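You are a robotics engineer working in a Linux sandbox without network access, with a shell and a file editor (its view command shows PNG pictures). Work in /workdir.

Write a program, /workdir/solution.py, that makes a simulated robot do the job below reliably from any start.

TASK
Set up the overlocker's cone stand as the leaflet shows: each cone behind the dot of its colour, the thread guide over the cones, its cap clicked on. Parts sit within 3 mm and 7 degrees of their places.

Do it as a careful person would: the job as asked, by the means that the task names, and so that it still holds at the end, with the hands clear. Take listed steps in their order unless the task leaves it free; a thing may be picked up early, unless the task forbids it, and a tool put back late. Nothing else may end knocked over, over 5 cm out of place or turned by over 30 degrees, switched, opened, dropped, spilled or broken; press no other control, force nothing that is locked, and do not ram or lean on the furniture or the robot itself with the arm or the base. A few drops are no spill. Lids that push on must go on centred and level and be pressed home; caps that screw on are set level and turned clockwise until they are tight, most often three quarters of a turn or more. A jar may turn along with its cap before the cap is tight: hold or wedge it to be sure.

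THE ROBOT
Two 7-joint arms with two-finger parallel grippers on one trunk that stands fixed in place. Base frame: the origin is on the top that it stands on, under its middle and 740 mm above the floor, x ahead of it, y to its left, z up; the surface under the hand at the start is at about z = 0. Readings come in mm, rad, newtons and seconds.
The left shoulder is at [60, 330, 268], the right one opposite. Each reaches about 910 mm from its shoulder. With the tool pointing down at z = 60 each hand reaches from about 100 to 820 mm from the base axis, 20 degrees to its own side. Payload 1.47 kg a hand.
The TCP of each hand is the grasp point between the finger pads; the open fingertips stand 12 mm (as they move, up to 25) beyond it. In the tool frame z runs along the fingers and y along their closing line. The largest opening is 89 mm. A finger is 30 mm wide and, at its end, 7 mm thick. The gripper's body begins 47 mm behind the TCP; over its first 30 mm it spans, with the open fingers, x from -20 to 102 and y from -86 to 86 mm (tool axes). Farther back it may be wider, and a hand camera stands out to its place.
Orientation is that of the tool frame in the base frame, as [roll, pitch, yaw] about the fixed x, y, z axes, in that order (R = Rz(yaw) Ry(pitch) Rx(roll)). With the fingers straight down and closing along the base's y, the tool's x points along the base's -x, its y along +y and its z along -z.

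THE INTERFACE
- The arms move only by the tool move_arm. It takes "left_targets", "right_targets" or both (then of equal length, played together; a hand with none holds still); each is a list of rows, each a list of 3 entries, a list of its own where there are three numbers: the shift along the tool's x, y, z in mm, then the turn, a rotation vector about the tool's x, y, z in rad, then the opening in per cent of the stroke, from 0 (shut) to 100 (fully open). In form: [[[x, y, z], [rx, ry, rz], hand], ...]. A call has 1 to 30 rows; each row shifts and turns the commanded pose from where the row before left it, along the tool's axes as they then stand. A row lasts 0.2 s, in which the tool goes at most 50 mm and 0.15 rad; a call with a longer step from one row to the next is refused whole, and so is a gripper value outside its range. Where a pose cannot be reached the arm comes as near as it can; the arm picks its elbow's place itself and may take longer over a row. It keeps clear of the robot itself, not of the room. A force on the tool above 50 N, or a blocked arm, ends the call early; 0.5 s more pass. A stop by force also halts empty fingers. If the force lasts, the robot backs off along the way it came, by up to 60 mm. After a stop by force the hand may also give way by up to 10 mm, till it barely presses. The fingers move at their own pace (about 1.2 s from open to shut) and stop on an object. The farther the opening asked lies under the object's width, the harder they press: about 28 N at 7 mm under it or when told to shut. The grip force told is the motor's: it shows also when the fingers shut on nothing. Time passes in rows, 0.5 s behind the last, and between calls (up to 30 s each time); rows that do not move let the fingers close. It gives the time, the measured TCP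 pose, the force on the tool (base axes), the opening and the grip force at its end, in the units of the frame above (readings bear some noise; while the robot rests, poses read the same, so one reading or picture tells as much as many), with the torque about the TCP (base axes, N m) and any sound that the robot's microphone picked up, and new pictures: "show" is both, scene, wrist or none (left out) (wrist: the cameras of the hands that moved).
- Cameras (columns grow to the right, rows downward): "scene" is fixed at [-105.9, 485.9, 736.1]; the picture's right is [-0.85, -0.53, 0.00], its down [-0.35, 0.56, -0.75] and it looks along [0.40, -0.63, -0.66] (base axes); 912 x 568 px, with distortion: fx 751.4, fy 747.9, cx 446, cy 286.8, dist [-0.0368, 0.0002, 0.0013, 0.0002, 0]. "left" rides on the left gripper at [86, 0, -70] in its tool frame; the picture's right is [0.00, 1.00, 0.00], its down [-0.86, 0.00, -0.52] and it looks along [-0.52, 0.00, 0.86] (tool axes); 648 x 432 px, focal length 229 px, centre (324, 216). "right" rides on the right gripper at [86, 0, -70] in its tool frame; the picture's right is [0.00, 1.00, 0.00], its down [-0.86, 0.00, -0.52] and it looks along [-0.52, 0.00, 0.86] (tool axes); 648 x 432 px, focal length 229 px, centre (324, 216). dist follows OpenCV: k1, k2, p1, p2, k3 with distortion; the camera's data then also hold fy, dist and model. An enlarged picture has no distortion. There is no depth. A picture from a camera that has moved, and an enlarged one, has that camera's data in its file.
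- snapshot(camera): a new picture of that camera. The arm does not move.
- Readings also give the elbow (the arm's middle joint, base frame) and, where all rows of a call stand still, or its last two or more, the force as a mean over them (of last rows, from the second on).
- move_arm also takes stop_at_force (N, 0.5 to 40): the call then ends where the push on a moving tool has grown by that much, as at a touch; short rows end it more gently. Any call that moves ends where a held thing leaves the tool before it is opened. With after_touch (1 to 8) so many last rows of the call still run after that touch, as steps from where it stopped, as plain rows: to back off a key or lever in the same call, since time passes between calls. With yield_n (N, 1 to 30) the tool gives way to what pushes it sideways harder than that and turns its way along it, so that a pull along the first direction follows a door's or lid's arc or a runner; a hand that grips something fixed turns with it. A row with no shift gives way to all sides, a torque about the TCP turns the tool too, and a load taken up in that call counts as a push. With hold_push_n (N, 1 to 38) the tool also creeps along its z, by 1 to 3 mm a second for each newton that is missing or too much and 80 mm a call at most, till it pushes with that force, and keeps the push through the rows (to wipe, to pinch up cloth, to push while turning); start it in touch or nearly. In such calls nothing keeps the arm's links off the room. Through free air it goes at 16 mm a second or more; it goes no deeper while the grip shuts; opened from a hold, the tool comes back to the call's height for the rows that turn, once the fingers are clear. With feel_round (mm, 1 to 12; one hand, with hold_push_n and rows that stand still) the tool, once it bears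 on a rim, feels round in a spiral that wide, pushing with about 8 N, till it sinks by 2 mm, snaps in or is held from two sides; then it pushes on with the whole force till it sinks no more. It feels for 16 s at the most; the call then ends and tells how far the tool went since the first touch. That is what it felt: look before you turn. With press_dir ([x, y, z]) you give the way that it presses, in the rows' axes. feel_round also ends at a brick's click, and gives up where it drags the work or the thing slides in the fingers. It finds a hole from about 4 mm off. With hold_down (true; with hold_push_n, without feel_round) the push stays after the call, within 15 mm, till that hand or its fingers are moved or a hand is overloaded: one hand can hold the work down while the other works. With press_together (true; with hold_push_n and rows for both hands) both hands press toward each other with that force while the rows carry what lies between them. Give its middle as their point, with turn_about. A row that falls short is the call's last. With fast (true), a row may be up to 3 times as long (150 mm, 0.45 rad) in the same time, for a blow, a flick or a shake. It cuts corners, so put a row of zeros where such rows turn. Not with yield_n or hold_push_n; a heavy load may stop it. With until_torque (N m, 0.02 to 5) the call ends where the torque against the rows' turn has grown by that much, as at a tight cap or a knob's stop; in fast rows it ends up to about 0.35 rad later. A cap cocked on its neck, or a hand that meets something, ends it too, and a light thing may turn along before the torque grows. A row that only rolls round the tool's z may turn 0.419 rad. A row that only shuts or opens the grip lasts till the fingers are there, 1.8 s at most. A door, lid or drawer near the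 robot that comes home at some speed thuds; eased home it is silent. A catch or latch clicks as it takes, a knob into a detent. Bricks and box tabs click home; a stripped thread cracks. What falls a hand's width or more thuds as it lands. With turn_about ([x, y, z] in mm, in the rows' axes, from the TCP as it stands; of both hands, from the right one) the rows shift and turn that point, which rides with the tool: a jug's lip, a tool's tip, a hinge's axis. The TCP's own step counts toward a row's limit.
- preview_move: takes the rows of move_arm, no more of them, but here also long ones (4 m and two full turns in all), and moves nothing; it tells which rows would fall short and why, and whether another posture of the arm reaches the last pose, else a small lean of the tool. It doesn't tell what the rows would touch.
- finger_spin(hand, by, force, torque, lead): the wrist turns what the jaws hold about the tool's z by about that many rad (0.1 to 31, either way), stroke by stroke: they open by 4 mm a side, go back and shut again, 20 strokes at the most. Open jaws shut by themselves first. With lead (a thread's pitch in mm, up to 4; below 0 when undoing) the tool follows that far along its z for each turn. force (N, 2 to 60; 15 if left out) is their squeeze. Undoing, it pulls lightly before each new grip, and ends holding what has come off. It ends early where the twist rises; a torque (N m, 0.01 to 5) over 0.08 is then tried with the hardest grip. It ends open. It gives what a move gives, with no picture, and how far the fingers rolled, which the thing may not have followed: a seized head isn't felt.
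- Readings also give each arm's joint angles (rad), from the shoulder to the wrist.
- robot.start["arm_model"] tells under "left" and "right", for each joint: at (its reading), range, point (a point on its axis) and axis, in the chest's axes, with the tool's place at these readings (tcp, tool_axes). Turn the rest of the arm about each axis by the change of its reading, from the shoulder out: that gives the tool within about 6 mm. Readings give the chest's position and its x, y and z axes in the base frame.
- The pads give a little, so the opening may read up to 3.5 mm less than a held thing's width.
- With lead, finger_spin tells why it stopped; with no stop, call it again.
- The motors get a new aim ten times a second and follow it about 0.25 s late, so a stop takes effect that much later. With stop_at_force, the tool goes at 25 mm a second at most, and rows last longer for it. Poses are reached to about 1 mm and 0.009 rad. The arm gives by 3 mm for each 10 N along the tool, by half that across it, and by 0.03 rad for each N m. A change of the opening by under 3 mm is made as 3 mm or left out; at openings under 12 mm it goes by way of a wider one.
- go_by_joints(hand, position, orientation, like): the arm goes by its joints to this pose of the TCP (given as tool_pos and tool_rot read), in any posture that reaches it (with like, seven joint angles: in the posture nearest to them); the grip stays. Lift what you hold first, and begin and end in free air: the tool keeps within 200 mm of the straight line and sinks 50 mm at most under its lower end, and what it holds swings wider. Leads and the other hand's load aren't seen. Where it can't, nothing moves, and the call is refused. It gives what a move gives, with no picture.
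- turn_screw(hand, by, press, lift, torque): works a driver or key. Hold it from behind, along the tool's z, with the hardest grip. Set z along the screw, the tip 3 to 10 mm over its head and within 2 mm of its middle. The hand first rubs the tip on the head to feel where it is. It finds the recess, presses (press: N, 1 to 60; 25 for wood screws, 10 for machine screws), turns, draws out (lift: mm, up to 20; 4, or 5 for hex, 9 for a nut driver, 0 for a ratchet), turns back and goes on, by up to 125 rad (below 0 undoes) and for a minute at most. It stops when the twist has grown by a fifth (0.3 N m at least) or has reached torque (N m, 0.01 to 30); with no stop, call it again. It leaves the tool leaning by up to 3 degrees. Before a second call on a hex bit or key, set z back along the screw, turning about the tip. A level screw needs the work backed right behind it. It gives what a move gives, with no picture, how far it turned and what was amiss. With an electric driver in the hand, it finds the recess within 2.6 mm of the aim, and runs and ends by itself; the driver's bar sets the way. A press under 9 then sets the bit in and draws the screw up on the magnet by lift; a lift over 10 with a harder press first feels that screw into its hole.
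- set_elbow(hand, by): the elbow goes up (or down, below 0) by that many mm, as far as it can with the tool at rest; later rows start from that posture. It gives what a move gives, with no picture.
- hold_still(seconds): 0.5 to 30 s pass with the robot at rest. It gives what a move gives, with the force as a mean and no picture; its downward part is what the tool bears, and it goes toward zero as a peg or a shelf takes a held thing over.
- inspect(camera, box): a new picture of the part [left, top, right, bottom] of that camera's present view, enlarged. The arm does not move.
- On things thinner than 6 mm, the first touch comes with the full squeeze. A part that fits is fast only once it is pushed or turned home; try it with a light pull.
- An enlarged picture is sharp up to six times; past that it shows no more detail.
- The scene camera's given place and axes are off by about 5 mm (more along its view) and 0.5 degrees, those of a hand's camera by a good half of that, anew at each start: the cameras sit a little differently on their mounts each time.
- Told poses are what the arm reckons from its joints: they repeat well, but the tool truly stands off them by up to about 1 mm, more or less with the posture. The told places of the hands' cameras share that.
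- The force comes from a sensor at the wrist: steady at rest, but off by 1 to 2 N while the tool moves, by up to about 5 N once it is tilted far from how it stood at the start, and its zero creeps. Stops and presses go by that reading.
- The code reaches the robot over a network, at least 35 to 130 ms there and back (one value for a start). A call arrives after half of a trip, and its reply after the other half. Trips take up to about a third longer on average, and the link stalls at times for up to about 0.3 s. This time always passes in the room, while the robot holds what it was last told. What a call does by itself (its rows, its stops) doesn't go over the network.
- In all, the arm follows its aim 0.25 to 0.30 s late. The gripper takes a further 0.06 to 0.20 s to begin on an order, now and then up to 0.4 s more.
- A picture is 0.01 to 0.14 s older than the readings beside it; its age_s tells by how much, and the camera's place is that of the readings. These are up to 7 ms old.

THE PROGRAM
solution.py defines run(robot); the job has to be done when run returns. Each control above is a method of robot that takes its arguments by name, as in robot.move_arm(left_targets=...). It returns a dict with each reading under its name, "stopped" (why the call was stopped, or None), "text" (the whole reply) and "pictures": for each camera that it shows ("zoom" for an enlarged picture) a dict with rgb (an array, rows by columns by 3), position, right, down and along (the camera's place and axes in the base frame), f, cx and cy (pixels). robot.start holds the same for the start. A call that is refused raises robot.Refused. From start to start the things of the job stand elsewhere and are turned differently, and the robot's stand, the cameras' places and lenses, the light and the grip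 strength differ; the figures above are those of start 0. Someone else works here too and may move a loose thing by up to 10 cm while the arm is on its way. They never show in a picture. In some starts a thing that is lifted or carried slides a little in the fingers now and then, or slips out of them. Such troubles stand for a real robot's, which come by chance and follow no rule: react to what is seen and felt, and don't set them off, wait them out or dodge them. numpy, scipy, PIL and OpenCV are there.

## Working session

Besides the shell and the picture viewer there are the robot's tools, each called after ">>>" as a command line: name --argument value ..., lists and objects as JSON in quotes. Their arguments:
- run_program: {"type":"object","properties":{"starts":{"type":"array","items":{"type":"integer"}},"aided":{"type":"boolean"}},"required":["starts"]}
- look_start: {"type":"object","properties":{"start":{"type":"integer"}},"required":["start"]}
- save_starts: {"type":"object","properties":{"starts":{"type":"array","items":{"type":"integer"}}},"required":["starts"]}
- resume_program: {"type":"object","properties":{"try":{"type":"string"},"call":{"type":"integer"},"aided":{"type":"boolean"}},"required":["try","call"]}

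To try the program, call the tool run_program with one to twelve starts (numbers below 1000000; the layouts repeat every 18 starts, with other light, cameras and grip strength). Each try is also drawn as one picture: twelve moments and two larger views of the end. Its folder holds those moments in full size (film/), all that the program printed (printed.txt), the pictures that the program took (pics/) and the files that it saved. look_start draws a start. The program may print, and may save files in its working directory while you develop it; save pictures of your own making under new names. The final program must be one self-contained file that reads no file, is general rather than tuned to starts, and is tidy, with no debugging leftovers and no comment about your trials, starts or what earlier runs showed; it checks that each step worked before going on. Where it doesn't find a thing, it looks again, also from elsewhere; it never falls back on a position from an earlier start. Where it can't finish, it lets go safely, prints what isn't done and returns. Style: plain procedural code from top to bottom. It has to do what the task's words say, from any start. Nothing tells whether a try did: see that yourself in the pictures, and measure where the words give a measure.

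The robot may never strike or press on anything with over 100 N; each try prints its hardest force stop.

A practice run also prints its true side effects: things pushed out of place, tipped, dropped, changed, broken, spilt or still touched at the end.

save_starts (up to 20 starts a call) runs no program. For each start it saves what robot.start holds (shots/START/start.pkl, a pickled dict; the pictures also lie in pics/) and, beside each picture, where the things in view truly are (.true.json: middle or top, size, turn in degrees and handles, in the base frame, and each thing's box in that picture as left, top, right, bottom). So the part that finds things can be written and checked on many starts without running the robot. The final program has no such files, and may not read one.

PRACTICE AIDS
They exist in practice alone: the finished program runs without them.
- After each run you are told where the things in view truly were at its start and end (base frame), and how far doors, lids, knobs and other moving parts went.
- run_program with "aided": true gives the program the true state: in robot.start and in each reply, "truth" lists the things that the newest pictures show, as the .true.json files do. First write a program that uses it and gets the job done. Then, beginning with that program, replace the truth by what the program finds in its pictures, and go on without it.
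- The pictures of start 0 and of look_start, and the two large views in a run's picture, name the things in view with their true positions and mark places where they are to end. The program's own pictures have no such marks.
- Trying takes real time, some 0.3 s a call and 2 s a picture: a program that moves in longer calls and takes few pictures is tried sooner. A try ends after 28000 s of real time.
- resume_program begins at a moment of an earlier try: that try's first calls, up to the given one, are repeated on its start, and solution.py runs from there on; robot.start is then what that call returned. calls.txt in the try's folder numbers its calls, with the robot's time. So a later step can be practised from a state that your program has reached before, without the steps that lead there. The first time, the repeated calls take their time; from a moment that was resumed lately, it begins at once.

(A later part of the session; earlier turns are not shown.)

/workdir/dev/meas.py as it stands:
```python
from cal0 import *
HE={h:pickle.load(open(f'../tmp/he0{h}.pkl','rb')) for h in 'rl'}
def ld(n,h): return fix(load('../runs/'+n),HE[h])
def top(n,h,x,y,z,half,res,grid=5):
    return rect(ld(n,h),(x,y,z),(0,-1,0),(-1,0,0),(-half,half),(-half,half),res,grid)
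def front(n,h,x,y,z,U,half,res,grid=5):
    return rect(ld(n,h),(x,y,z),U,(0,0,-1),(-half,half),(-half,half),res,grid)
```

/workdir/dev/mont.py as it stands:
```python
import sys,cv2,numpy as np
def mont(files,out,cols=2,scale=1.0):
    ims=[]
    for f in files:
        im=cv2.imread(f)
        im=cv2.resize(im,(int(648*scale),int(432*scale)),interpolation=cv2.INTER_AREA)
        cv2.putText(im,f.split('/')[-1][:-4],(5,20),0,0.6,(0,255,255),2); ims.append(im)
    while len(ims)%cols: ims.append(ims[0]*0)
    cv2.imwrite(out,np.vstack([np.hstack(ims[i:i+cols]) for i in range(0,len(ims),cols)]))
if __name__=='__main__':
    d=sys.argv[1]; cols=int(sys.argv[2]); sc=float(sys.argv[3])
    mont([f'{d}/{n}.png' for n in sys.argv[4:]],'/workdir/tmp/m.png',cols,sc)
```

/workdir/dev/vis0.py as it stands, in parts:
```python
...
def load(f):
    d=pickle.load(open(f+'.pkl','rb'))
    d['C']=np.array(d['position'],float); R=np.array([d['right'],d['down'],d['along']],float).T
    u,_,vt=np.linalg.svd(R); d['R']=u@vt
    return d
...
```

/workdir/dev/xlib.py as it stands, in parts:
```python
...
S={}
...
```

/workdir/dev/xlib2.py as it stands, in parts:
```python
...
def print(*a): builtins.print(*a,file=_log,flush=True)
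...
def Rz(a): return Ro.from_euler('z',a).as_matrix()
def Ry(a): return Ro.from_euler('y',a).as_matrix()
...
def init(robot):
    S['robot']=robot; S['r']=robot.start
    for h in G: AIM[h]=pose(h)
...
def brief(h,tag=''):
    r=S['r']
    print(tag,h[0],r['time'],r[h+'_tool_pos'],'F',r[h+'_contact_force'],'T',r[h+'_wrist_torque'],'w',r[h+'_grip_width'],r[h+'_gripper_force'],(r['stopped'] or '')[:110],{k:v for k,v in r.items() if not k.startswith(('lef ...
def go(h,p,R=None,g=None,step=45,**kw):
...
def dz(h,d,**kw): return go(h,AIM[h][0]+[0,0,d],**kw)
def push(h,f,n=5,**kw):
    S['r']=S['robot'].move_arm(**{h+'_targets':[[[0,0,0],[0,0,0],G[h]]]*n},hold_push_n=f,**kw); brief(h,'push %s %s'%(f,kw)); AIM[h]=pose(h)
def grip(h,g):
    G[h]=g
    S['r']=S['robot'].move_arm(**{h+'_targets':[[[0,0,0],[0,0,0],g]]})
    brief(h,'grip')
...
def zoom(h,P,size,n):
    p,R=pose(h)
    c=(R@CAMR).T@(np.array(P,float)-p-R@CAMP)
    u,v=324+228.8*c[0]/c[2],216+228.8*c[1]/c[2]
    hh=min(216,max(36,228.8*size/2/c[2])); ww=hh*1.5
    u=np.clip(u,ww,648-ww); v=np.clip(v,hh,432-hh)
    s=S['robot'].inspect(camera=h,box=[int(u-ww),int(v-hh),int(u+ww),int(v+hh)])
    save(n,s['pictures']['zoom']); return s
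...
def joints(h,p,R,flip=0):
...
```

View /workdir/tmp/m.png

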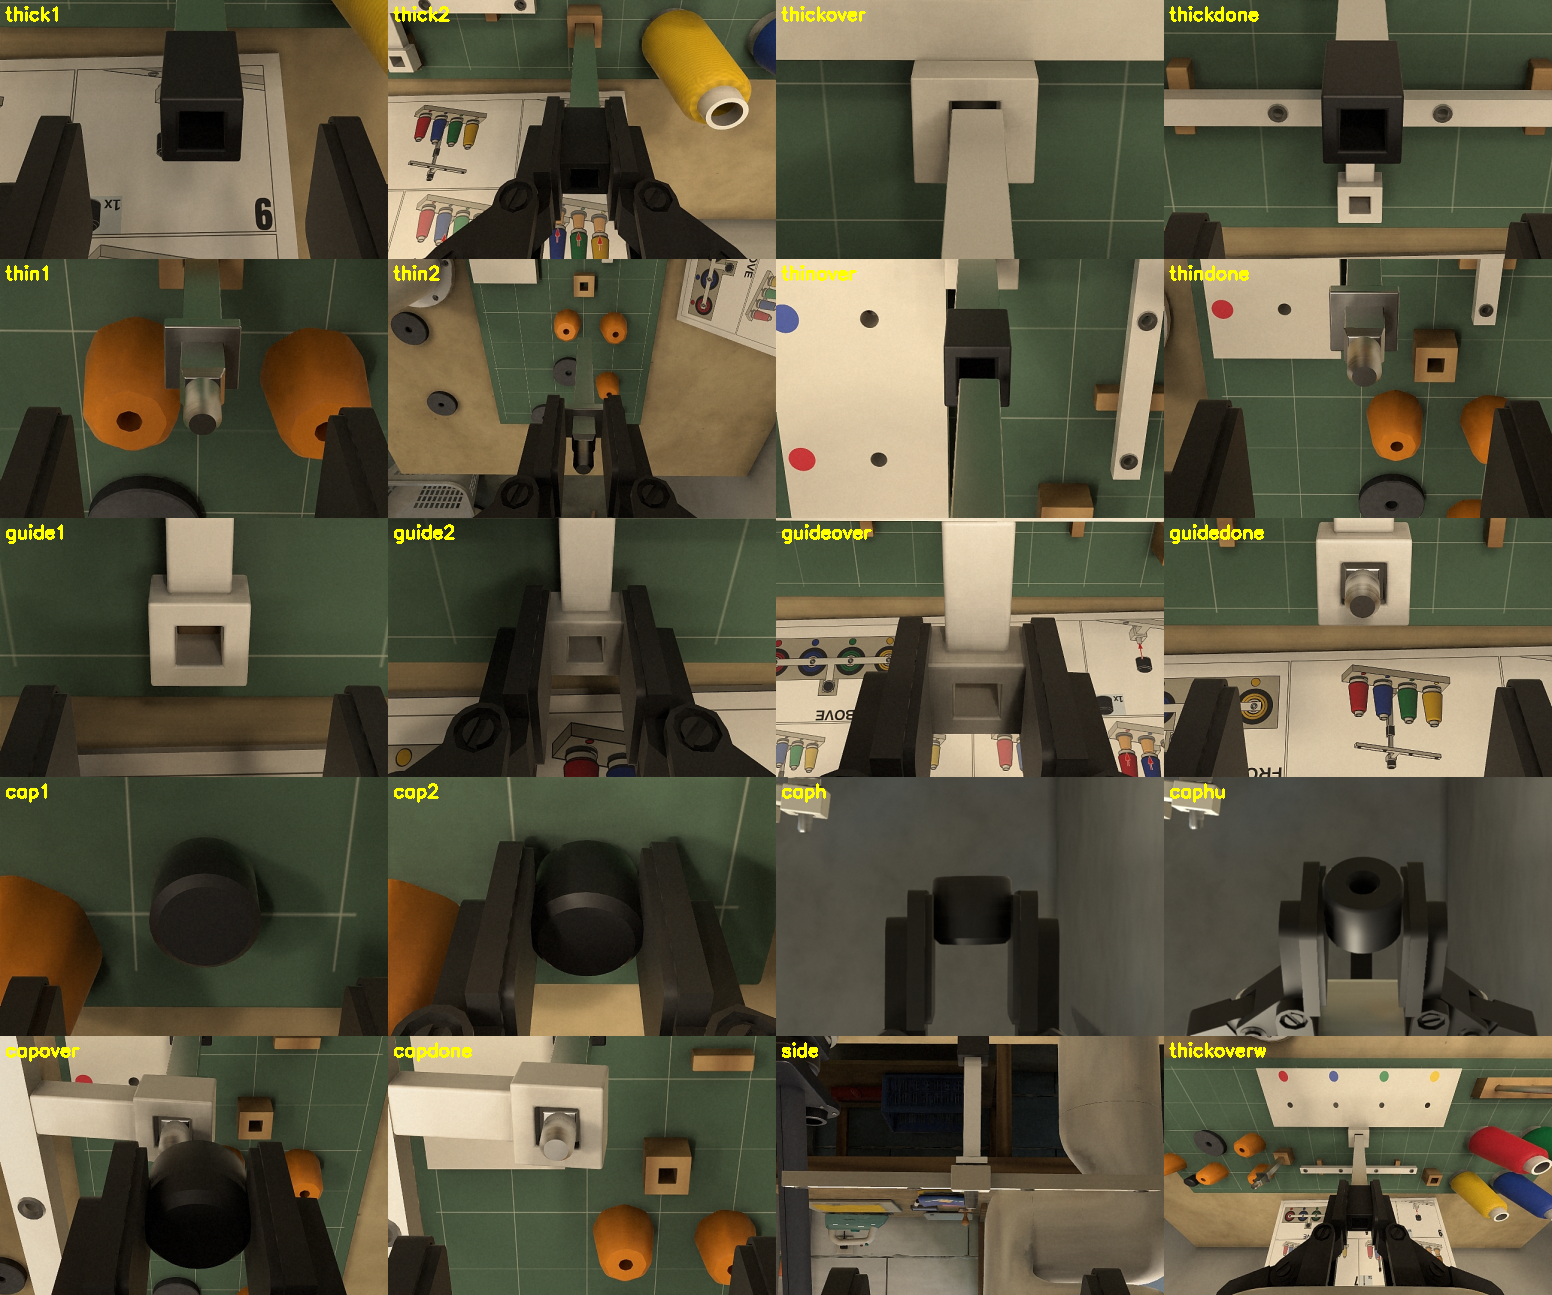

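```bash
cd /workdir; for s in 18 36; do sed -e 's/T \[[^]]*\]//' runs/011_start$s/log.txt | grep -a '^go\|^push\|^grip\|^TRUTH' | cut -c1-200 | tail -14; grep -a TRUTH runs/011_start$s/log.txt; done; python3 dev/mont.py runs 3 0.7 011_start0/guidedone 011_start0/capover 011_start0/capdone 011_start18/guidedone 011_start18/capover 011_start18/capdone 011_start36/guidedone 011_start36/capover 011_start36/capdone
```

```text
go [340.  -14.3 323.9] r 98.4 [340.7, -14.5, 324.0] F [0.1, 0.3, -0.7]  w 23.9 27.6  
go [340.   0. 330.] r 100.5 [340.2, -0.0, 330.2] F [0.0, 0.0, -0.1]  w 23.9 27.3  
go [ 257.3 -199.3  246.8] r 110.4 [257.2, -199.3, 247.0] F [0.2, 0.0, 0.3]  w 23.9 28.1  
go [ 257.3 -199.3  230.8] r 114.4 [257.1, -199.6, 230.8] F [0.4, 0.0, 0.1]  w 23.9 27.6  
push 4 {} r 116.2 [257.7, -199.4, 221.3] F [0.0, 0.1, -0.1]  w 23.9 28.0  
push 8 {} r 118.0 [258.2, -199.1, 213.8] F [-0.3, -0.2, 9.3]  w 23.9 28.2  
push 12 {} r 119.9 [258.9, -198.4, 213.7] F [-0.7, 0.3, 11.0]  w 23.9 27.6  
push 16 {} r 121.7 [259.9, -197.7, 213.5] F [-0.9, 0.0, 16.1]  w 23.9 28.0  
push 22 {} r 123.6 [260.8, -197.3, 211.4] F [-0.7, 0.3, 19.8]  w 23.9 28.0  
push 30 {} r 125.4 [260.3, -197.2, 196.2] F [-0.9, 0.1, 19.4]  w 23.7 27.7  
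go [ 260.3 -197.2  196.1] r 126.2 [260.3, -197.2, 196.2] F [-0.9, 0.3, 19.4]  w 23.7 28.1  
grip r 128.0 [260.3, -197.2, 196.3] F [0.4, -0.2, 0.4]  w 44.9 0.0  
go [ 260.3 -197.2  266.1] r 129.1 [257.4, -198.9, 255.6] F [0.4, 0.2, 0.0]  w 44.9 0.1  
TRUTH []
TRUTH [('thick mast', [257.0, -200.0, 100.0], [18.0, 18.0, 165.0], 0, -90.0)]
TRUTH [('thick mast', [257.0, -200.0, 100.0], [18.0, 18.0, 165.0], 0, -90.0)]
TRUTH []
TRUTH []
go [340.  -14.3 323.9] r 97.6 [340.1, -14.8, 324.1] F [0.0, 0.5, 0.3]  w 23.9 27.8  
go [340.   0. 330.] r 100.4 [340.5, -0.1, 330.0] F [0.0, 0.0, 0.4]  w 23.9 28.1  
go [ 257.3 -199.3  310.3] r 110.1 [257.3, -199.4, 310.3] F [-0.1, -0.4, 0.2]  w 23.9 27.9  
go [ 257.3 -199.3  294.3] r 114.1 [257.7, -199.0, 297.9] F [0.0, 0.1, 1.6]  w 23.9 27.7 stopped in row 16 (right hand): the force on the tool changed by as much as was asked; the commanded pose now  
push 4 {} r 115.9 [257.0, -198.6, 297.7] F [0.3, 0.1, 2.9]  w 23.9 28.1  
push 8 {} r 117.7 [257.3, -198.6, 297.4] F [0.0, 0.0, 7.8]  w 23.9 27.5  
push 12 {} r 119.5 [257.9, -198.9, 297.4] F [-0.3, 0.0, 11.4]  w 23.9 28.2  
push 16 {} r 121.3 [258.3, -198.4, 296.8] F [-0.2, 0.0, 16.0]  w 23.9 28.1  
push 22 {} r 123.1 [258.6, -198.1, 294.0] F [-0.3, 0.0, 19.8]  w 23.9 27.9  
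push 30 {} r 124.9 [260.2, -196.9, 283.1] F [-0.6, -0.1, 27.9]  w 23.7 27.4  
go [ 260.2 -196.9  283. ] r 125.7 [260.2, -197.0, 283.1] F [-0.6, 0.0, 28.0]  w 23.7 27.8  
grip r 127.8 [260.0, -197.1, 284.0] F [-0.1, -0.1, 0.4]  w 44.9 0.1  
go [ 260.2 -196.9  353. ] r 128.8 [257.8, -198.0, 337.3] F [0.0, 0.1, 0.5]  w 44.9 0.1  {'heard': 'thud'}
TRUTH []
TRUTH [('thick mast', [257.0, -200.0, 100.0], [18.0, 18.0, 165.0], 0, -90.0)]
TRUTH []
TRUTH []
TRUTH []
```

View /workdir/tmp/m.png

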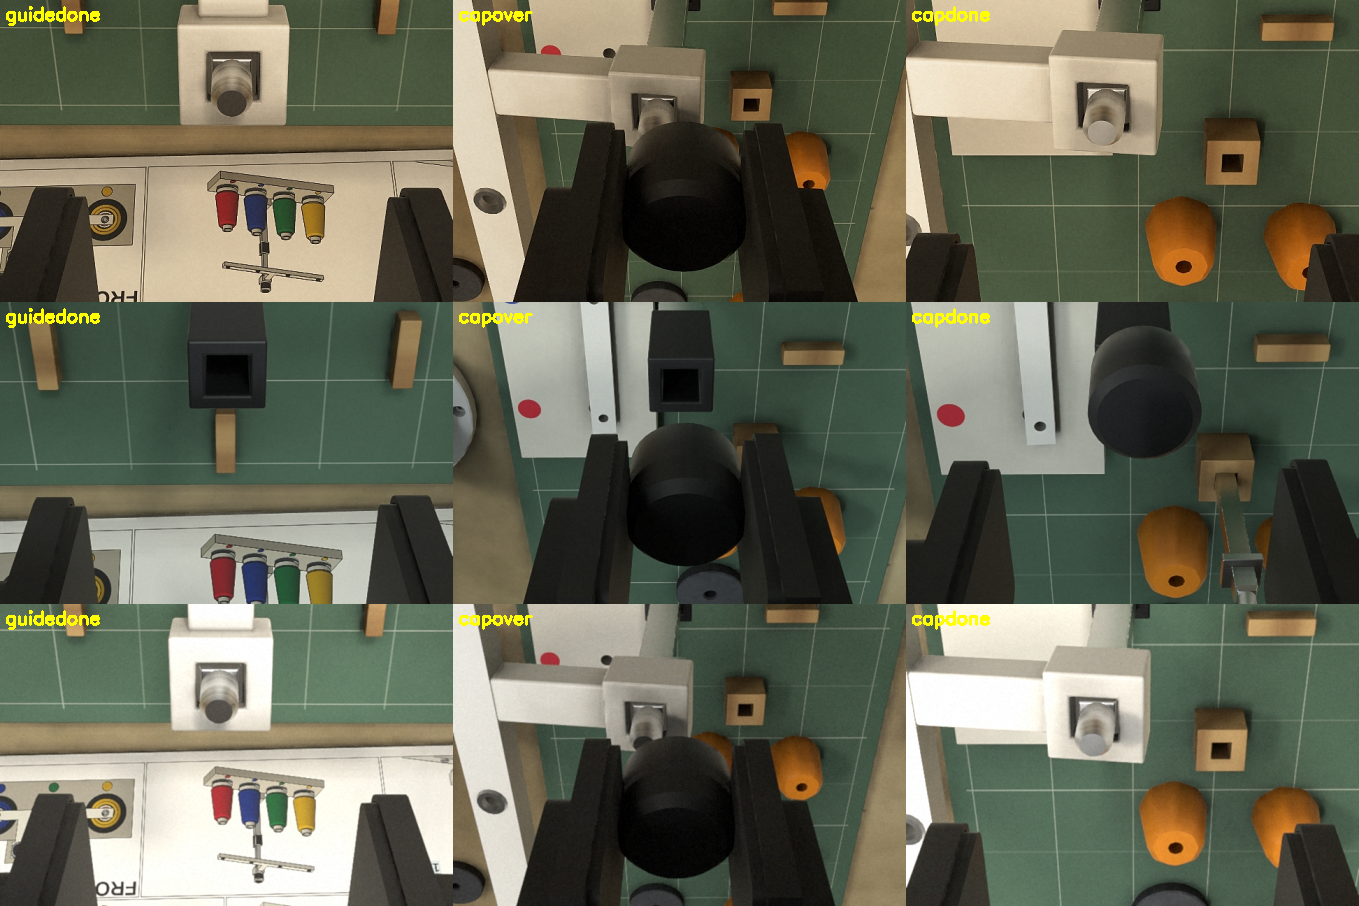

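```bash
cd /workdir; for s in 18; do sed -e 's/T \[[^]]*\]//' runs/011_start$s/log.txt | grep -a '^go\|^push\|^grip\|^TRUTH\|^joints' | cut -c1-330 | head -36; done; python3 dev/mont.py runs/011_start18 3 0.7 thin1 thin2 thinover
```

```text
joints [250 650 330] q [-0.99 -0.36 -0.03  2.11 -0.01  1.4   1.62] l 5.7 [250.4, 649.9, 330.1] F [0.3, -0.2, -0.1]  w 88.8 0.0  
joints [357.3 -35.  290. ] q [ 0.78 -0.2   0.01  2.08  0.    1.27 -2.36] r 7.5 [357.3, -35.3, 289.6] F [0.5, -0.2, 0.3]  w 88.8 0.2  
go [357.3 -35.  210. ] r 9.2 [357.2, -35.6, 210.4] F [-0.1, 0.0, 0.3]  w 44.9 0.0  
go [357.3 -35.  168. ] r 10.9 [357.6, -35.1, 167.8] F [0.0, 0.1, 0.2]  w 44.9 0.1  
grip r 12.4 [357.6, -35.2, 167.8] F [0.3, 0.4, 0.1]  w 17.9 27.6  
go [357.3 -35.  268. ] r 13.7 [356.8, -35.5, 267.2] F [0.7, 0.3, -0.6]  w 17.9 27.7  
joints [ 257.3 -199.3  270. ] q [ 0.61 -0.87 -0.02  2.61 -0.01  1.4  -2.54] r 15.3 [257.6, -199.4, 269.7] F [0.1, 0.1, -0.5]  w 17.9 27.8  
go [ 257.3 -199.3  213. ] r 16.3 [257.5, -200.0, 213.1] F [-0.2, 0.1, -0.4]  w 17.9 28.3  
go [ 257.3 -199.3  203. ] r 19.1 [257.4, -199.8, 202.8] F [-0.1, 0.2, -0.4]  w 17.9 27.7  
go [ 257.3 -199.3  160. ] r 22.2 [257.8, -199.4, 176.1] F [0.0, -0.1, 0.7]  w 17.9 27.9 stopped in row 12 (right hand): the force on the tool changed by as much as was asked; the commanded pose now  
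push 15 {} r 24.0 [258.9, -198.8, 175.6] F [-1.4, -1.9, 13.7]  w 17.9 28.6  
push 25 {} r 25.9 [260.7, -197.8, 174.5] F [-2.4, -2.8, 23.8]  w 17.9 27.8  
grip r 28.0 [260.3, -198.0, 174.7] F [0.3, 0.2, 0.1]  w 44.4 0.0  
go [ 260.7 -197.8  264.5] r 29.0 [257.7, -199.4, 251.4] F [0.2, 0.1, 0.2]  w 44.4 0.1  
TRUTH [('thick mast', [257.0, -200.0, 100.0], [18.0, 18.0, 165.0], 0, -90.0)]
joints [ 307.3 -354.7  270. ] q [-0.13 -0.81  0.02  2.58  0.02  1.38 -1.68] r 30.9 [307.3, -355.1, 269.8] F [0.3, 0.0, 0.2]  w 44.4 0.0  
go [ 307.3 -354.7  160. ] r 32.2 [306.8, -354.2, 159.8] F [0.0, 0.0, -0.1]  w 44.4 0.0  
go [ 307.3 -354.7  121. ] r 33.7 [306.6, -354.8, 120.6] F [0.2, 0.4, 0.1]  w 44.4 0.0  
grip r 35.4 [307.4, -354.2, 120.6] F [0.2, 0.0, 0.4]  w 17.9 27.9  
go [ 307.3 -354.7  321. ] r 36.6 [307.5, -354.8, 250.5] F [0.5, -0.5, 0.4]  w 0.0 20.7 stopped in row 4 (right hand): the held thing left the tool; the commanded pose is now the measured one 
joints [ 257.3 -199.3  330. ] q [ 0.59 -0.84  0.    2.42 -0.    1.56 -0.98] r 38.3 [256.6, -199.3, 330.0] F [0.4, 0.2, 0.0]  w 0.0 20.9  
go [ 257.3 -199.3  302.5] r 39.1 [257.3, -199.2, 302.8] F [0.3, -0.1, -0.1]  w 0.0 21.0  
go [ 257.3 -199.3  292.5] r 42.0 [257.6, -199.2, 292.4] F [0.0, -0.1, 0.2]  w 0.0 20.6  
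go [ 257.3 -199.3  246.5] r 45.8 [257.6, -199.4, 246.5] F [0.1, 0.1, 0.4]  w 0.0 20.4  
push 15 {} r 47.6 [257.6, -199.5, 210.2] F [0.1, 0.0, 0.5]  w 0.0 21.2  
push 25 {} r 49.5 [260.7, -197.1, 205.8] F [-1.3, -1.6, 24.7]  w 0.0 21.6  
grip r 51.8 [260.8, -197.1, 206.2] F [0.1, 0.3, 0.0]  w 44.9 0.0  
go [ 260.7 -197.1  275.8] r 52.9 [258.2, -199.0, 261.4] F [0.1, -0.2, 0.1]  w 44.9 0.0  
TRUTH [('thick mast', [257.0, -200.0, 100.0], [18.0, 18.0, 165.0], 0, -90.0)]
joints [ 387.3 -199.6  350. ] q [ 0.38 -0.42 -0.    2.1   0.    1.47 -2.77] r 55.9 [387.4, -199.6, 350.3] F [0.1, 0.0, 0.0]  w 44.9 0.1  
go [ 387.3 -199.6   90. ] r 57.7 [386.9, -199.8, 90.4] F [0.7, -0.3, 0.2]  w 44.9 0.0  
go [ 387.3 -199.6   47. ] r 59.5 [387.5, -199.6, 47.0] F [0.1, 0.1, 0.4]  w 44.9 0.1  
grip r 60.9 [387.5, -199.6, 47.1] F [-0.1, 0.3, 0.3]  w 22.1 28.0  
go [ 387.3 -199.6  273.8] r 62.8 [386.5, -199.4, 274.1] F [0.0, 0.5, 0.0]  w 22.1 27.6  
go [ 257.3 -199.3  273.8] r 64.2 [257.1, -198.9, 273.8] F [0.1, 0.2, -0.2]  w 22.1 28.0  
go [ 257.3 -199.3  243.8] r 65.0 [256.5, -199.4, 243.9] F [0.1, -0.4, -0.5]  w 22.1 28.1  
```

View /workdir/tmp/m.png

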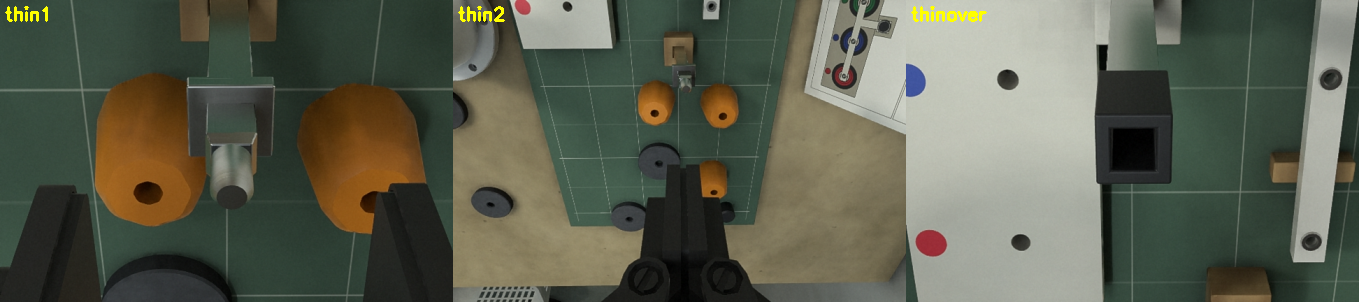

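```bash
cd /workdir
df -h . | tail -1; ls runs/011_start0/pics | head -8; cat runs/011_start0/pics/$(ls runs/011_start0/pics | grep zoom.json | head -1); cd dev; python3 -c "
from meas import *
ims=[top('011_start0/'+n,'r',257,-200,z,25,0.1) for n,z in (('thindone',269.2),('guidedone',269.2),('capdone',269.2),('guidedone',258.2),('thickdone',182.3),('thindone',244.2))]
cv2.imwrite('../tmp/m.png',np.vstack([np.hstack(ims[:3]),np.hstack(ims[3:])]))
"; cd ..; python3 - <<'E'
import cv2,numpy as np
ims=[]
for i in range(18):
    im=cv2.resize(cv2.imread(f'shots/{i}/pics/000_right.png'),(432,288),interpolation=cv2.INTER_AREA)[:200]
    cv2.putText(im,str(i),(5,20),0,0.6,(0,255,255),2); ims.append(im)
ims+= [ims[0]*0]*2
cv2.imwrite('tmp/m1.png',np.vstack([np.hstack(ims[i:i+4]) for i in range(0,20,4)]))
E
```

```text
/dev/vda        252G  1.8G   80G   3% /
000_left.json
000_left.png
000_right.json
000_right.png
000_scene.json
000_scene.png
004_zoom.json
004_zoom.png
{"position": [272.0, -35.9, 359.1], "right": [0.0001, 1.0, 0.0032], "down": [0.8551, -0.0018, 0.5185], "along": [0.5185, 0.0027, -0.8551], "f": 1373.0, "cx": 324.0, "cy": 384.0, "age_s": 0.047}
```

View /workdir/tmp/m.png

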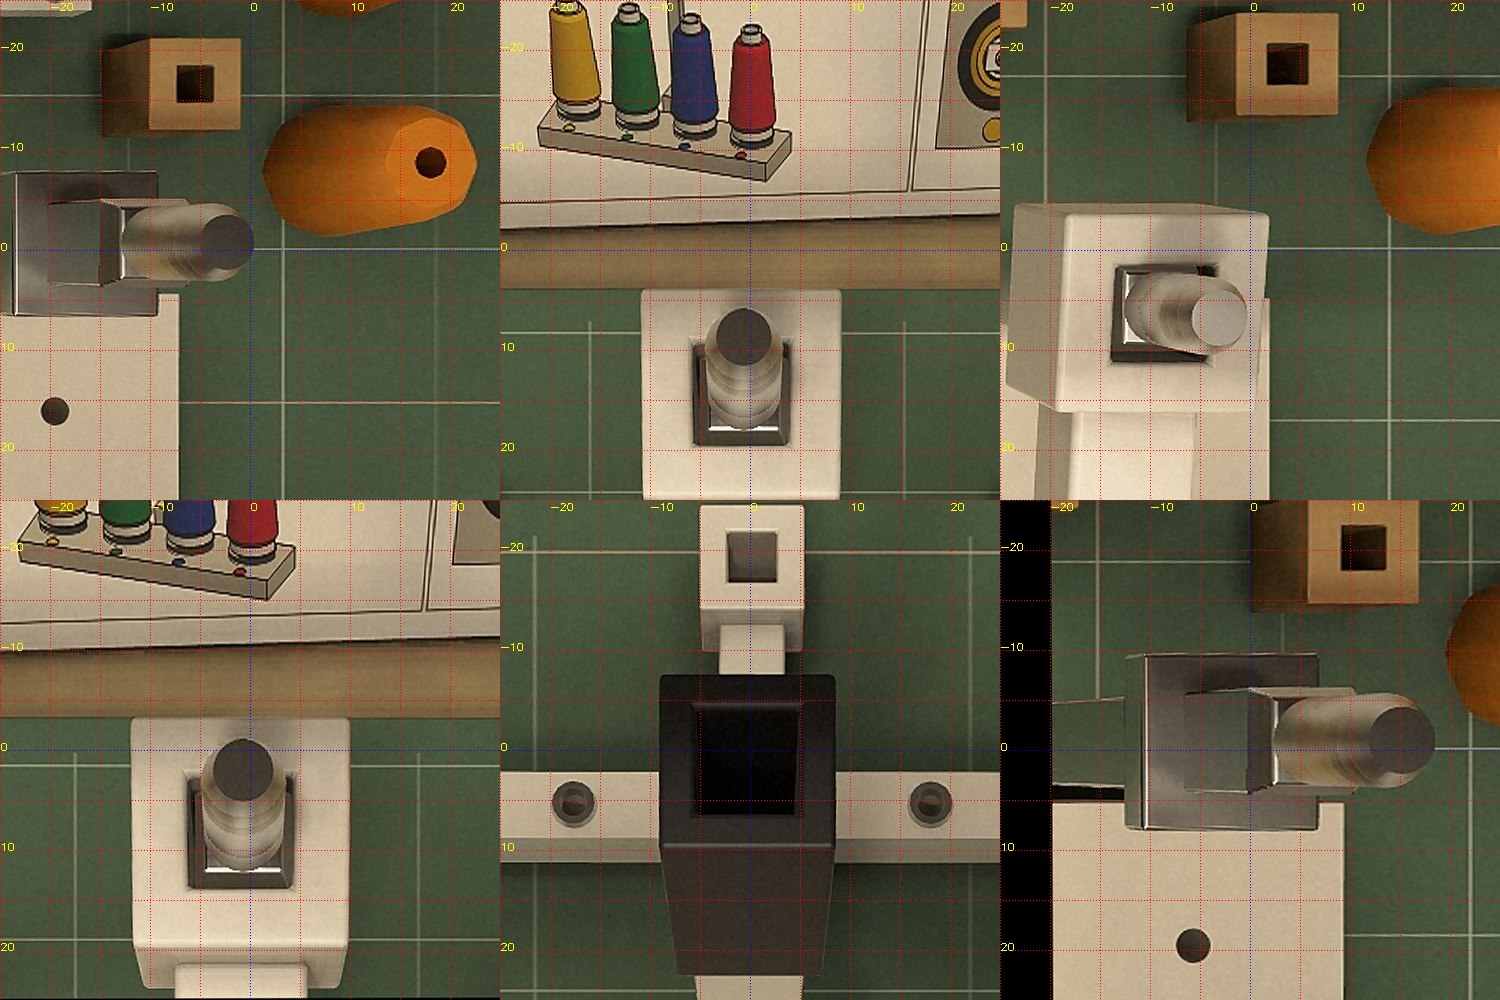

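View /workdir/tmp/m1.png

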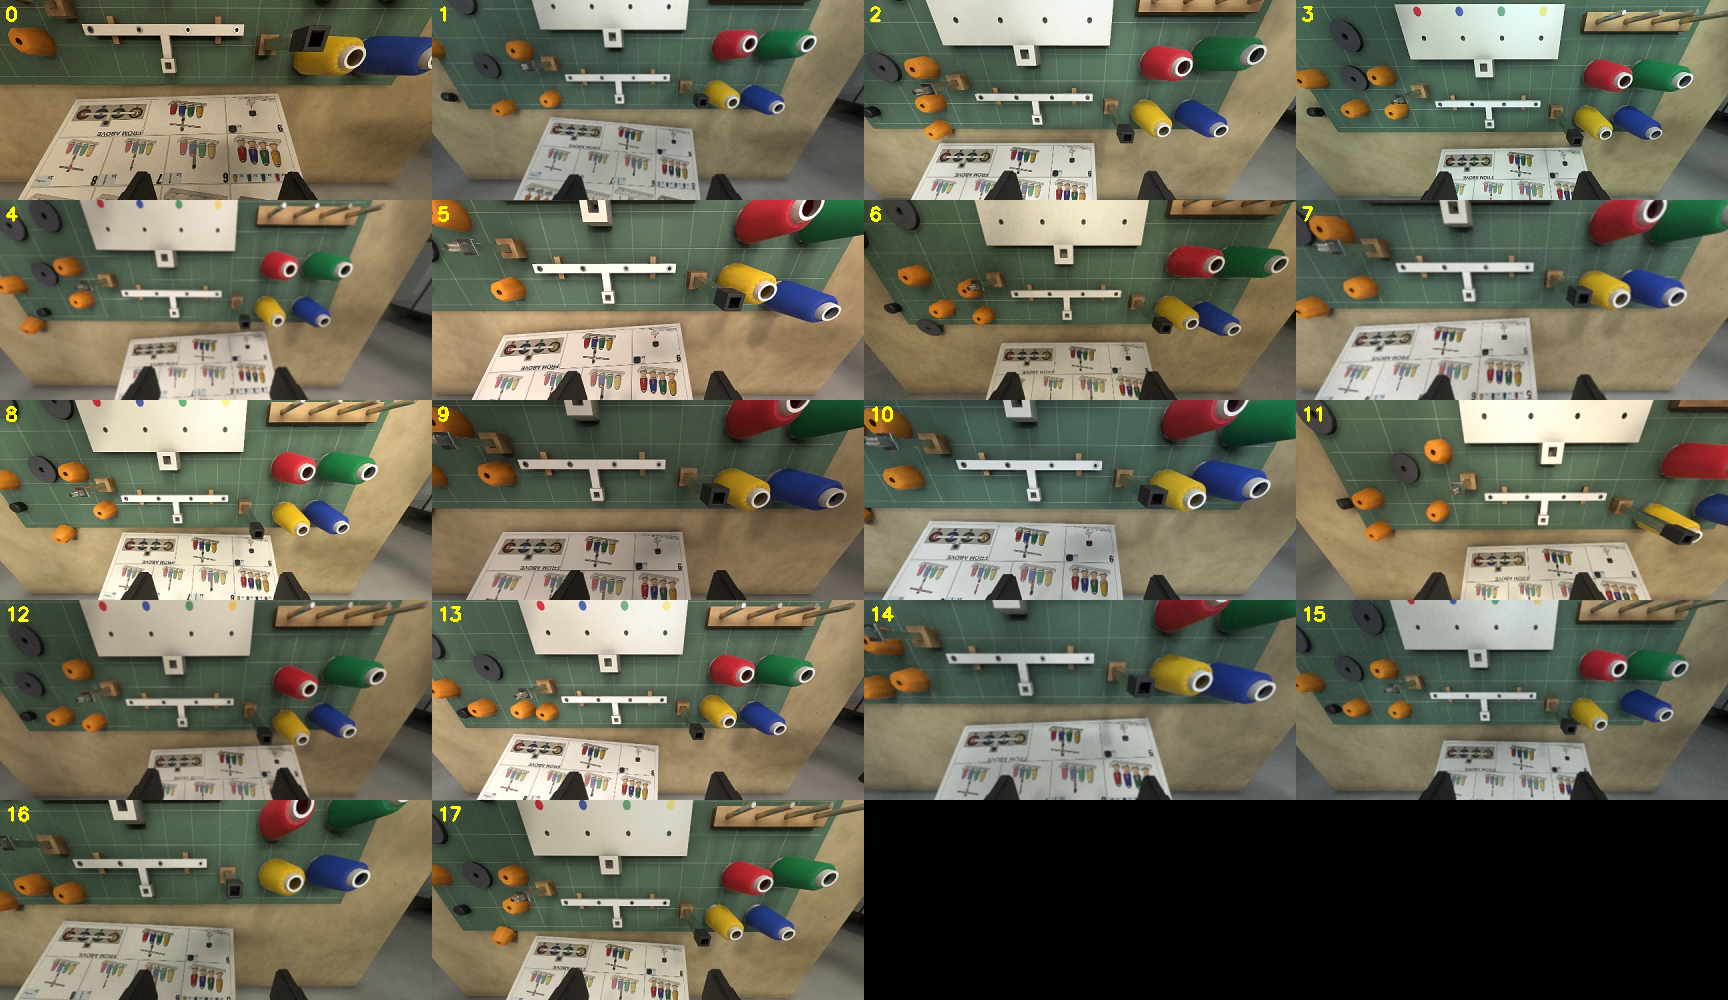

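```bash
cd /workdir; sed -n 55,70p runs/011_start0/calls.txt; cat > dev/x10.py <<'E'
def run(robot):
    try: main(robot)
    except SystemExit: pass
def tr(n):
    s=S['robot'].snapshot(camera='scene')
    print('TRUTH',[(t['name'],t.get('centre'),t.get('tilt'),t.get('yaw')) for t in s.get('truth',[]) if any(k in t['name'] for k in n)],[t['name'] for t in s.get('truth',[])][-6:])
def main(robot):
    init(robot); h='right'; G[h]=0; brief(h,'start')
    H=np.array([248.5,-199.3]); zt=269.2
    for g in (20,15,10,5,0): grip(h,g)
    joints(h,[*H,zt+70],0); go(h,[*H,zt+29+4]); zoom(h,[*H,zt],70,'capover')
    dz(h,-16,step=1,stop_at_force=4)
    for f in (4,8,12,16): push(h,f,n=6)
    grip(h,50); dz(h,60); zoom(h,[*H,zt],60,'capset'); grip(h,0)
    go(h,[*H,zt+50]); dz(h,-25,step=1.5,stop_at_force=4)
    for f in (8,16,22,30,36): push(h,f,n=6)
    dz(h,60); grip(h,50); zoom(h,[*H,zt],60,'capdone'); tr(['cap','guide','mast'])
    joints(h,[400,-200,330],Rz(3.14)@Ry(-0.9)@D); zoom(h,[*H,zt-10],70,'side')
E
cat dev/xlib2.py dev/x10.py > solution.py; python3 - <<'E'
import pickle
s=pickle.load(open('shots/0/start.pkl','rb'))
print(s['arm_model']['right']['range'],s['arm_model']['left']['range']); print(s.keys())
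E
```

```text
55 79.4 s move_arm
56 81.8 s move_arm
57 82.9 s move_arm
58 83.1 s inspect
59 83.2 s snapshot
60 86.2 s go_by_joints
61 88.1 s move_arm
62 88.3 s inspect
63 91.0 s move_arm
64 92.5 s move_arm
65 92.7 s inspect
66 94.8 s move_arm
67 101.0 s go_by_joints
68 103.0 s go_by_joints
69 104.7 s go_by_joints
70 104.8 s inspect
[[-3.05433, 3.05433], [-2.02458, 2.05949], [-3.05433, 3.05433], [-0.05236, 3.15905], [-3.05433, 3.05433], [-1.65806, 3.10669], [-3.05433, 3.05433]] [[-3.05433, 3.05433], [-2.02458, 2.05949], [-3.05433, 3.05433], [-0.05236, 3.15905], [-3.05433, 3.05433], [-1.65806, 3.10669], [-3.05433, 3.05433]]
dict_keys(['stopped', 'text', 'time', 'left_tool_pos', 'left_tool_rot', 'left_contact_force', 'left_wrist_torque', 'left_grip_width', 'left_gripper_force', 'left_joint angles', 'left_elbow', 'right_tool_pos', 'right_tool_rot', 'right_contact_force', 'right_wrist_torque', 'right_grip_width', 'right_gripper_force', 'right_joint angles', 'right_elbow', 'chest position', 'chest axes', 'pictures', 'arm_model'])
```

>>> resume_program --try "011_start0" --call 66 --aided true

```text
start 0: the program ran to its end; ended at 140 s after 30 calls; force stops 0; side effects: none; picture: runs/012_start0/film.png
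truly, at the start (base frame, mm): spool pin middle [182.0, 173.0, 59.0], turned -90.0 degrees; felt cushion middle [29.0, -429.0, 5.0], turned -20.0 degrees; cone holder middle [282.0, -415.0, 28.0], turned -90.0 degrees; yellow overlock cone middle [372.0, 45.0, 65.0], turned -90.0 degrees; spool pin middle [182.0, 121.0, 59.0], turned -90.0 degrees; felt cushion middle [38.0, -582.0, 5.0], turned 135.0 degrees; cone holder middle [327.0, -611.0, 28.0], turned -95.0 degrees; green overlock cone middle [272.0, 145.0, 65.0], turned -90.0 degrees; spool pin middle [182.0, 69.0, 59.0], turned -90.0 degrees; felt cushion middle [235.0, -604.0, 14.0], turned -71.0 degrees; cone holder middle [353.0, -419.0, 28.0], turned -76.0 degrees; blue overlock cone middle [372.0, 145.0, 65.0], turned -90.0 degrees; spool pin middle [182.0, 17.0, 59.0], turned -90.0 degrees; felt cushion middle [282.0, -503.0, 14.0], turned -90.0 degrees; cone holder middle [350.0, -526.0, 28.0], turned -109.0 degrees; red overlock cone middle [272.0, 45.0, 65.0], turned -90.0 degrees
truly, at the end (base frame, mm): spool pin middle [182.0, 173.0, 59.0], turned -90.0 degrees; felt cushion middle [29.0, -429.0, 5.0], turned -20.0 degrees; cone holder middle [282.0, -415.0, 28.0], turned -90.0 degrees; yellow overlock cone middle [372.0, 45.0, 65.0], turned -90.0 degrees; spool pin middle [182.0, 121.0, 59.0], turned -90.0 degrees; felt cushion middle [38.0, -582.0, 5.0], turned 135.0 degrees; cone holder middle [325.0, -613.0, 28.0], turned -95.0 degrees; green overlock cone middle [272.0, 145.0, 65.0], turned -90.0 degrees; spool pin middle [182.0, 69.0, 59.0], turned -90.0 degrees; felt cushion middle [235.0, -604.0, 14.0], turned -71.0 degrees; blue overlock cone middle [372.0, 145.0, 65.0], turned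 -90.0 degrees; spool pin middle [182.0, 17.0, 59.0], turned -90.0 degrees; felt cushion middle [282.0, -503.0, 14.0], turned -90.0 degrees; red overlock cone middle [272.0, 45.0, 65.0], turned -90.0 degrees; thick mast middle [256.0, -200.0, 100.0], turned -90.0 degrees; thin mast middle [253.0, -200.0, 212.0], turned -90.0 degrees
```

```bash
cd /workdir; sed -e 's/T \[[^]]*\]//' runs/012_start0/log.txt | cut -c1-260;  python3 dev/mont.py runs/012_start0 2 0.8 capover capset capdone side
```

```text
start r 94.8 [373.6, -591.1, 343.4] F [0.3, 0.4, -0.8]  w 24.1 27.6  
grip r 95.7 [373.9, -591.3, 343.3] F [0.3, 0.3, -0.5]  w 24.1 27.5  
grip r 96.7 [373.9, -591.3, 343.4] F [0.2, 0.2, -0.5]  w 24.1 27.8  
grip r 97.6 [373.9, -591.3, 343.4] F [0.3, 0.1, -0.5]  w 24.1 28.2  
grip r 98.5 [373.9, -591.3, 343.4] F [0.2, 0.2, -0.5]  w 24.1 28.2  
grip r 99.4 [373.9, -591.3, 343.4] F [0.2, 0.2, -0.6]  w 24.1 28.0  
joints [ 248.5 -199.3  339.2] q [ 0.63 -0.85 -0.01  2.4  -0.01  1.6  -2.52] r 101.7 [248.3, -199.6, 339.2] F [0.4, -0.2, -0.5]  w 24.1 27.5  
go [ 248.5 -199.3  302.2] r 102.6 [248.7, -199.5, 302.0] F [0.1, -0.1, -0.6]  w 24.1 28.0  
go [ 248.5 -199.3  286.2] r 106.7 [249.0, -199.4, 288.9] F [1.0, 0.1, 3.1]  w 24.1 28.2  
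push 4 {} r 108.6 [248.8, -198.9, 288.7] F [1.1, -0.2, 3.9]  w 24.1 28.1  
push 8 {} r 110.5 [249.2, -198.8, 288.2] F [0.6, -0.1, 8.3]  w 24.1 28.0  
push 12 {} r 112.4 [250.0, -198.7, 287.0] F [0.4, -0.6, 12.0]  w 24.1 28.1  {'heard': 'snap'}
push 16 {} r 114.3 [250.0, -198.7, 286.9] F [0.2, -0.4, 15.4]  w 24.1 28.3  
grip r 116.4 [249.9, -198.9, 287.2] F [0.4, -0.1, -0.3]  w 44.0 0.0  
go [ 250.  -198.7  346.9] r 117.6 [249.0, -199.4, 337.5] F [0.0, -0.2, -0.2]  w 44.0 0.1  
grip r 119.4 [249.1, -199.4, 337.4] F [0.3, 0.1, -0.2]  w 0.0 22.3  
go [ 248.5 -199.3  319.2] r 120.3 [247.6, -199.9, 309.2] F [0.3, -0.2, -0.4]  w 0.0 22.4  
go [ 248.5 -199.3  294.2] r 122.8 [247.6, -199.5, 303.1] F [0.5, 0.1, 0.5]  w 0.0 21.7 stopped in row 9 (right hand): the force on the tool changed by as much as was asked; the commanded pose now l 
push 8 {} r 124.7 [248.4, -199.0, 302.6] F [0.4, -0.1, 8.1]  w 0.0 21.9  
push 16 {} r 126.6 [249.3, -199.0, 302.1] F [0.6, -0.3, 15.5]  w 0.0 21.8  
push 22 {} r 128.5 [249.8, -198.6, 302.0] F [0.4, -0.3, 22.3]  w 0.0 21.9  
push 30 {} r 130.4 [250.3, -198.0, 301.8] F [-0.1, -0.4, 29.1]  w 0.0 22.3  
push 36 {} r 132.3 [251.1, -196.9, 302.0] F [-0.4, -0.4, 37.3]  w 0.0 21.5  
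go [ 251.1 -196.9  362. ] r 133.4 [248.7, -199.2, 340.2] F [0.2, 0.1, -0.4]  w 0.0 22.4  
grip r 135.2 [248.8, -199.3, 340.1] F [0.2, 0.1, -0.4]  w 44.0 0.1  
TRUTH [('thick mast', [256.0, -200.0, 100.0], 1, -90.0), ('thin mast', [253.0, -200.0, 212.0], 3, -90.0), ('thread guide', [228.0, -199.0, 250.0], 3, -90.0), ('mast cap', [250.0, -200.0, 268.0], 3, 0.0)] ['thick mast', 'thin mast', 'thread guide', 'mast cap', 
joints [ 400 -200  330] q [0.13 0.35 0.11 1.41 0.21 2.26 0.31] r 139.6 [400.0, -200.1, 330.2] F [0.9, -0.1, -0.3]  w 44.0 0.1  
```

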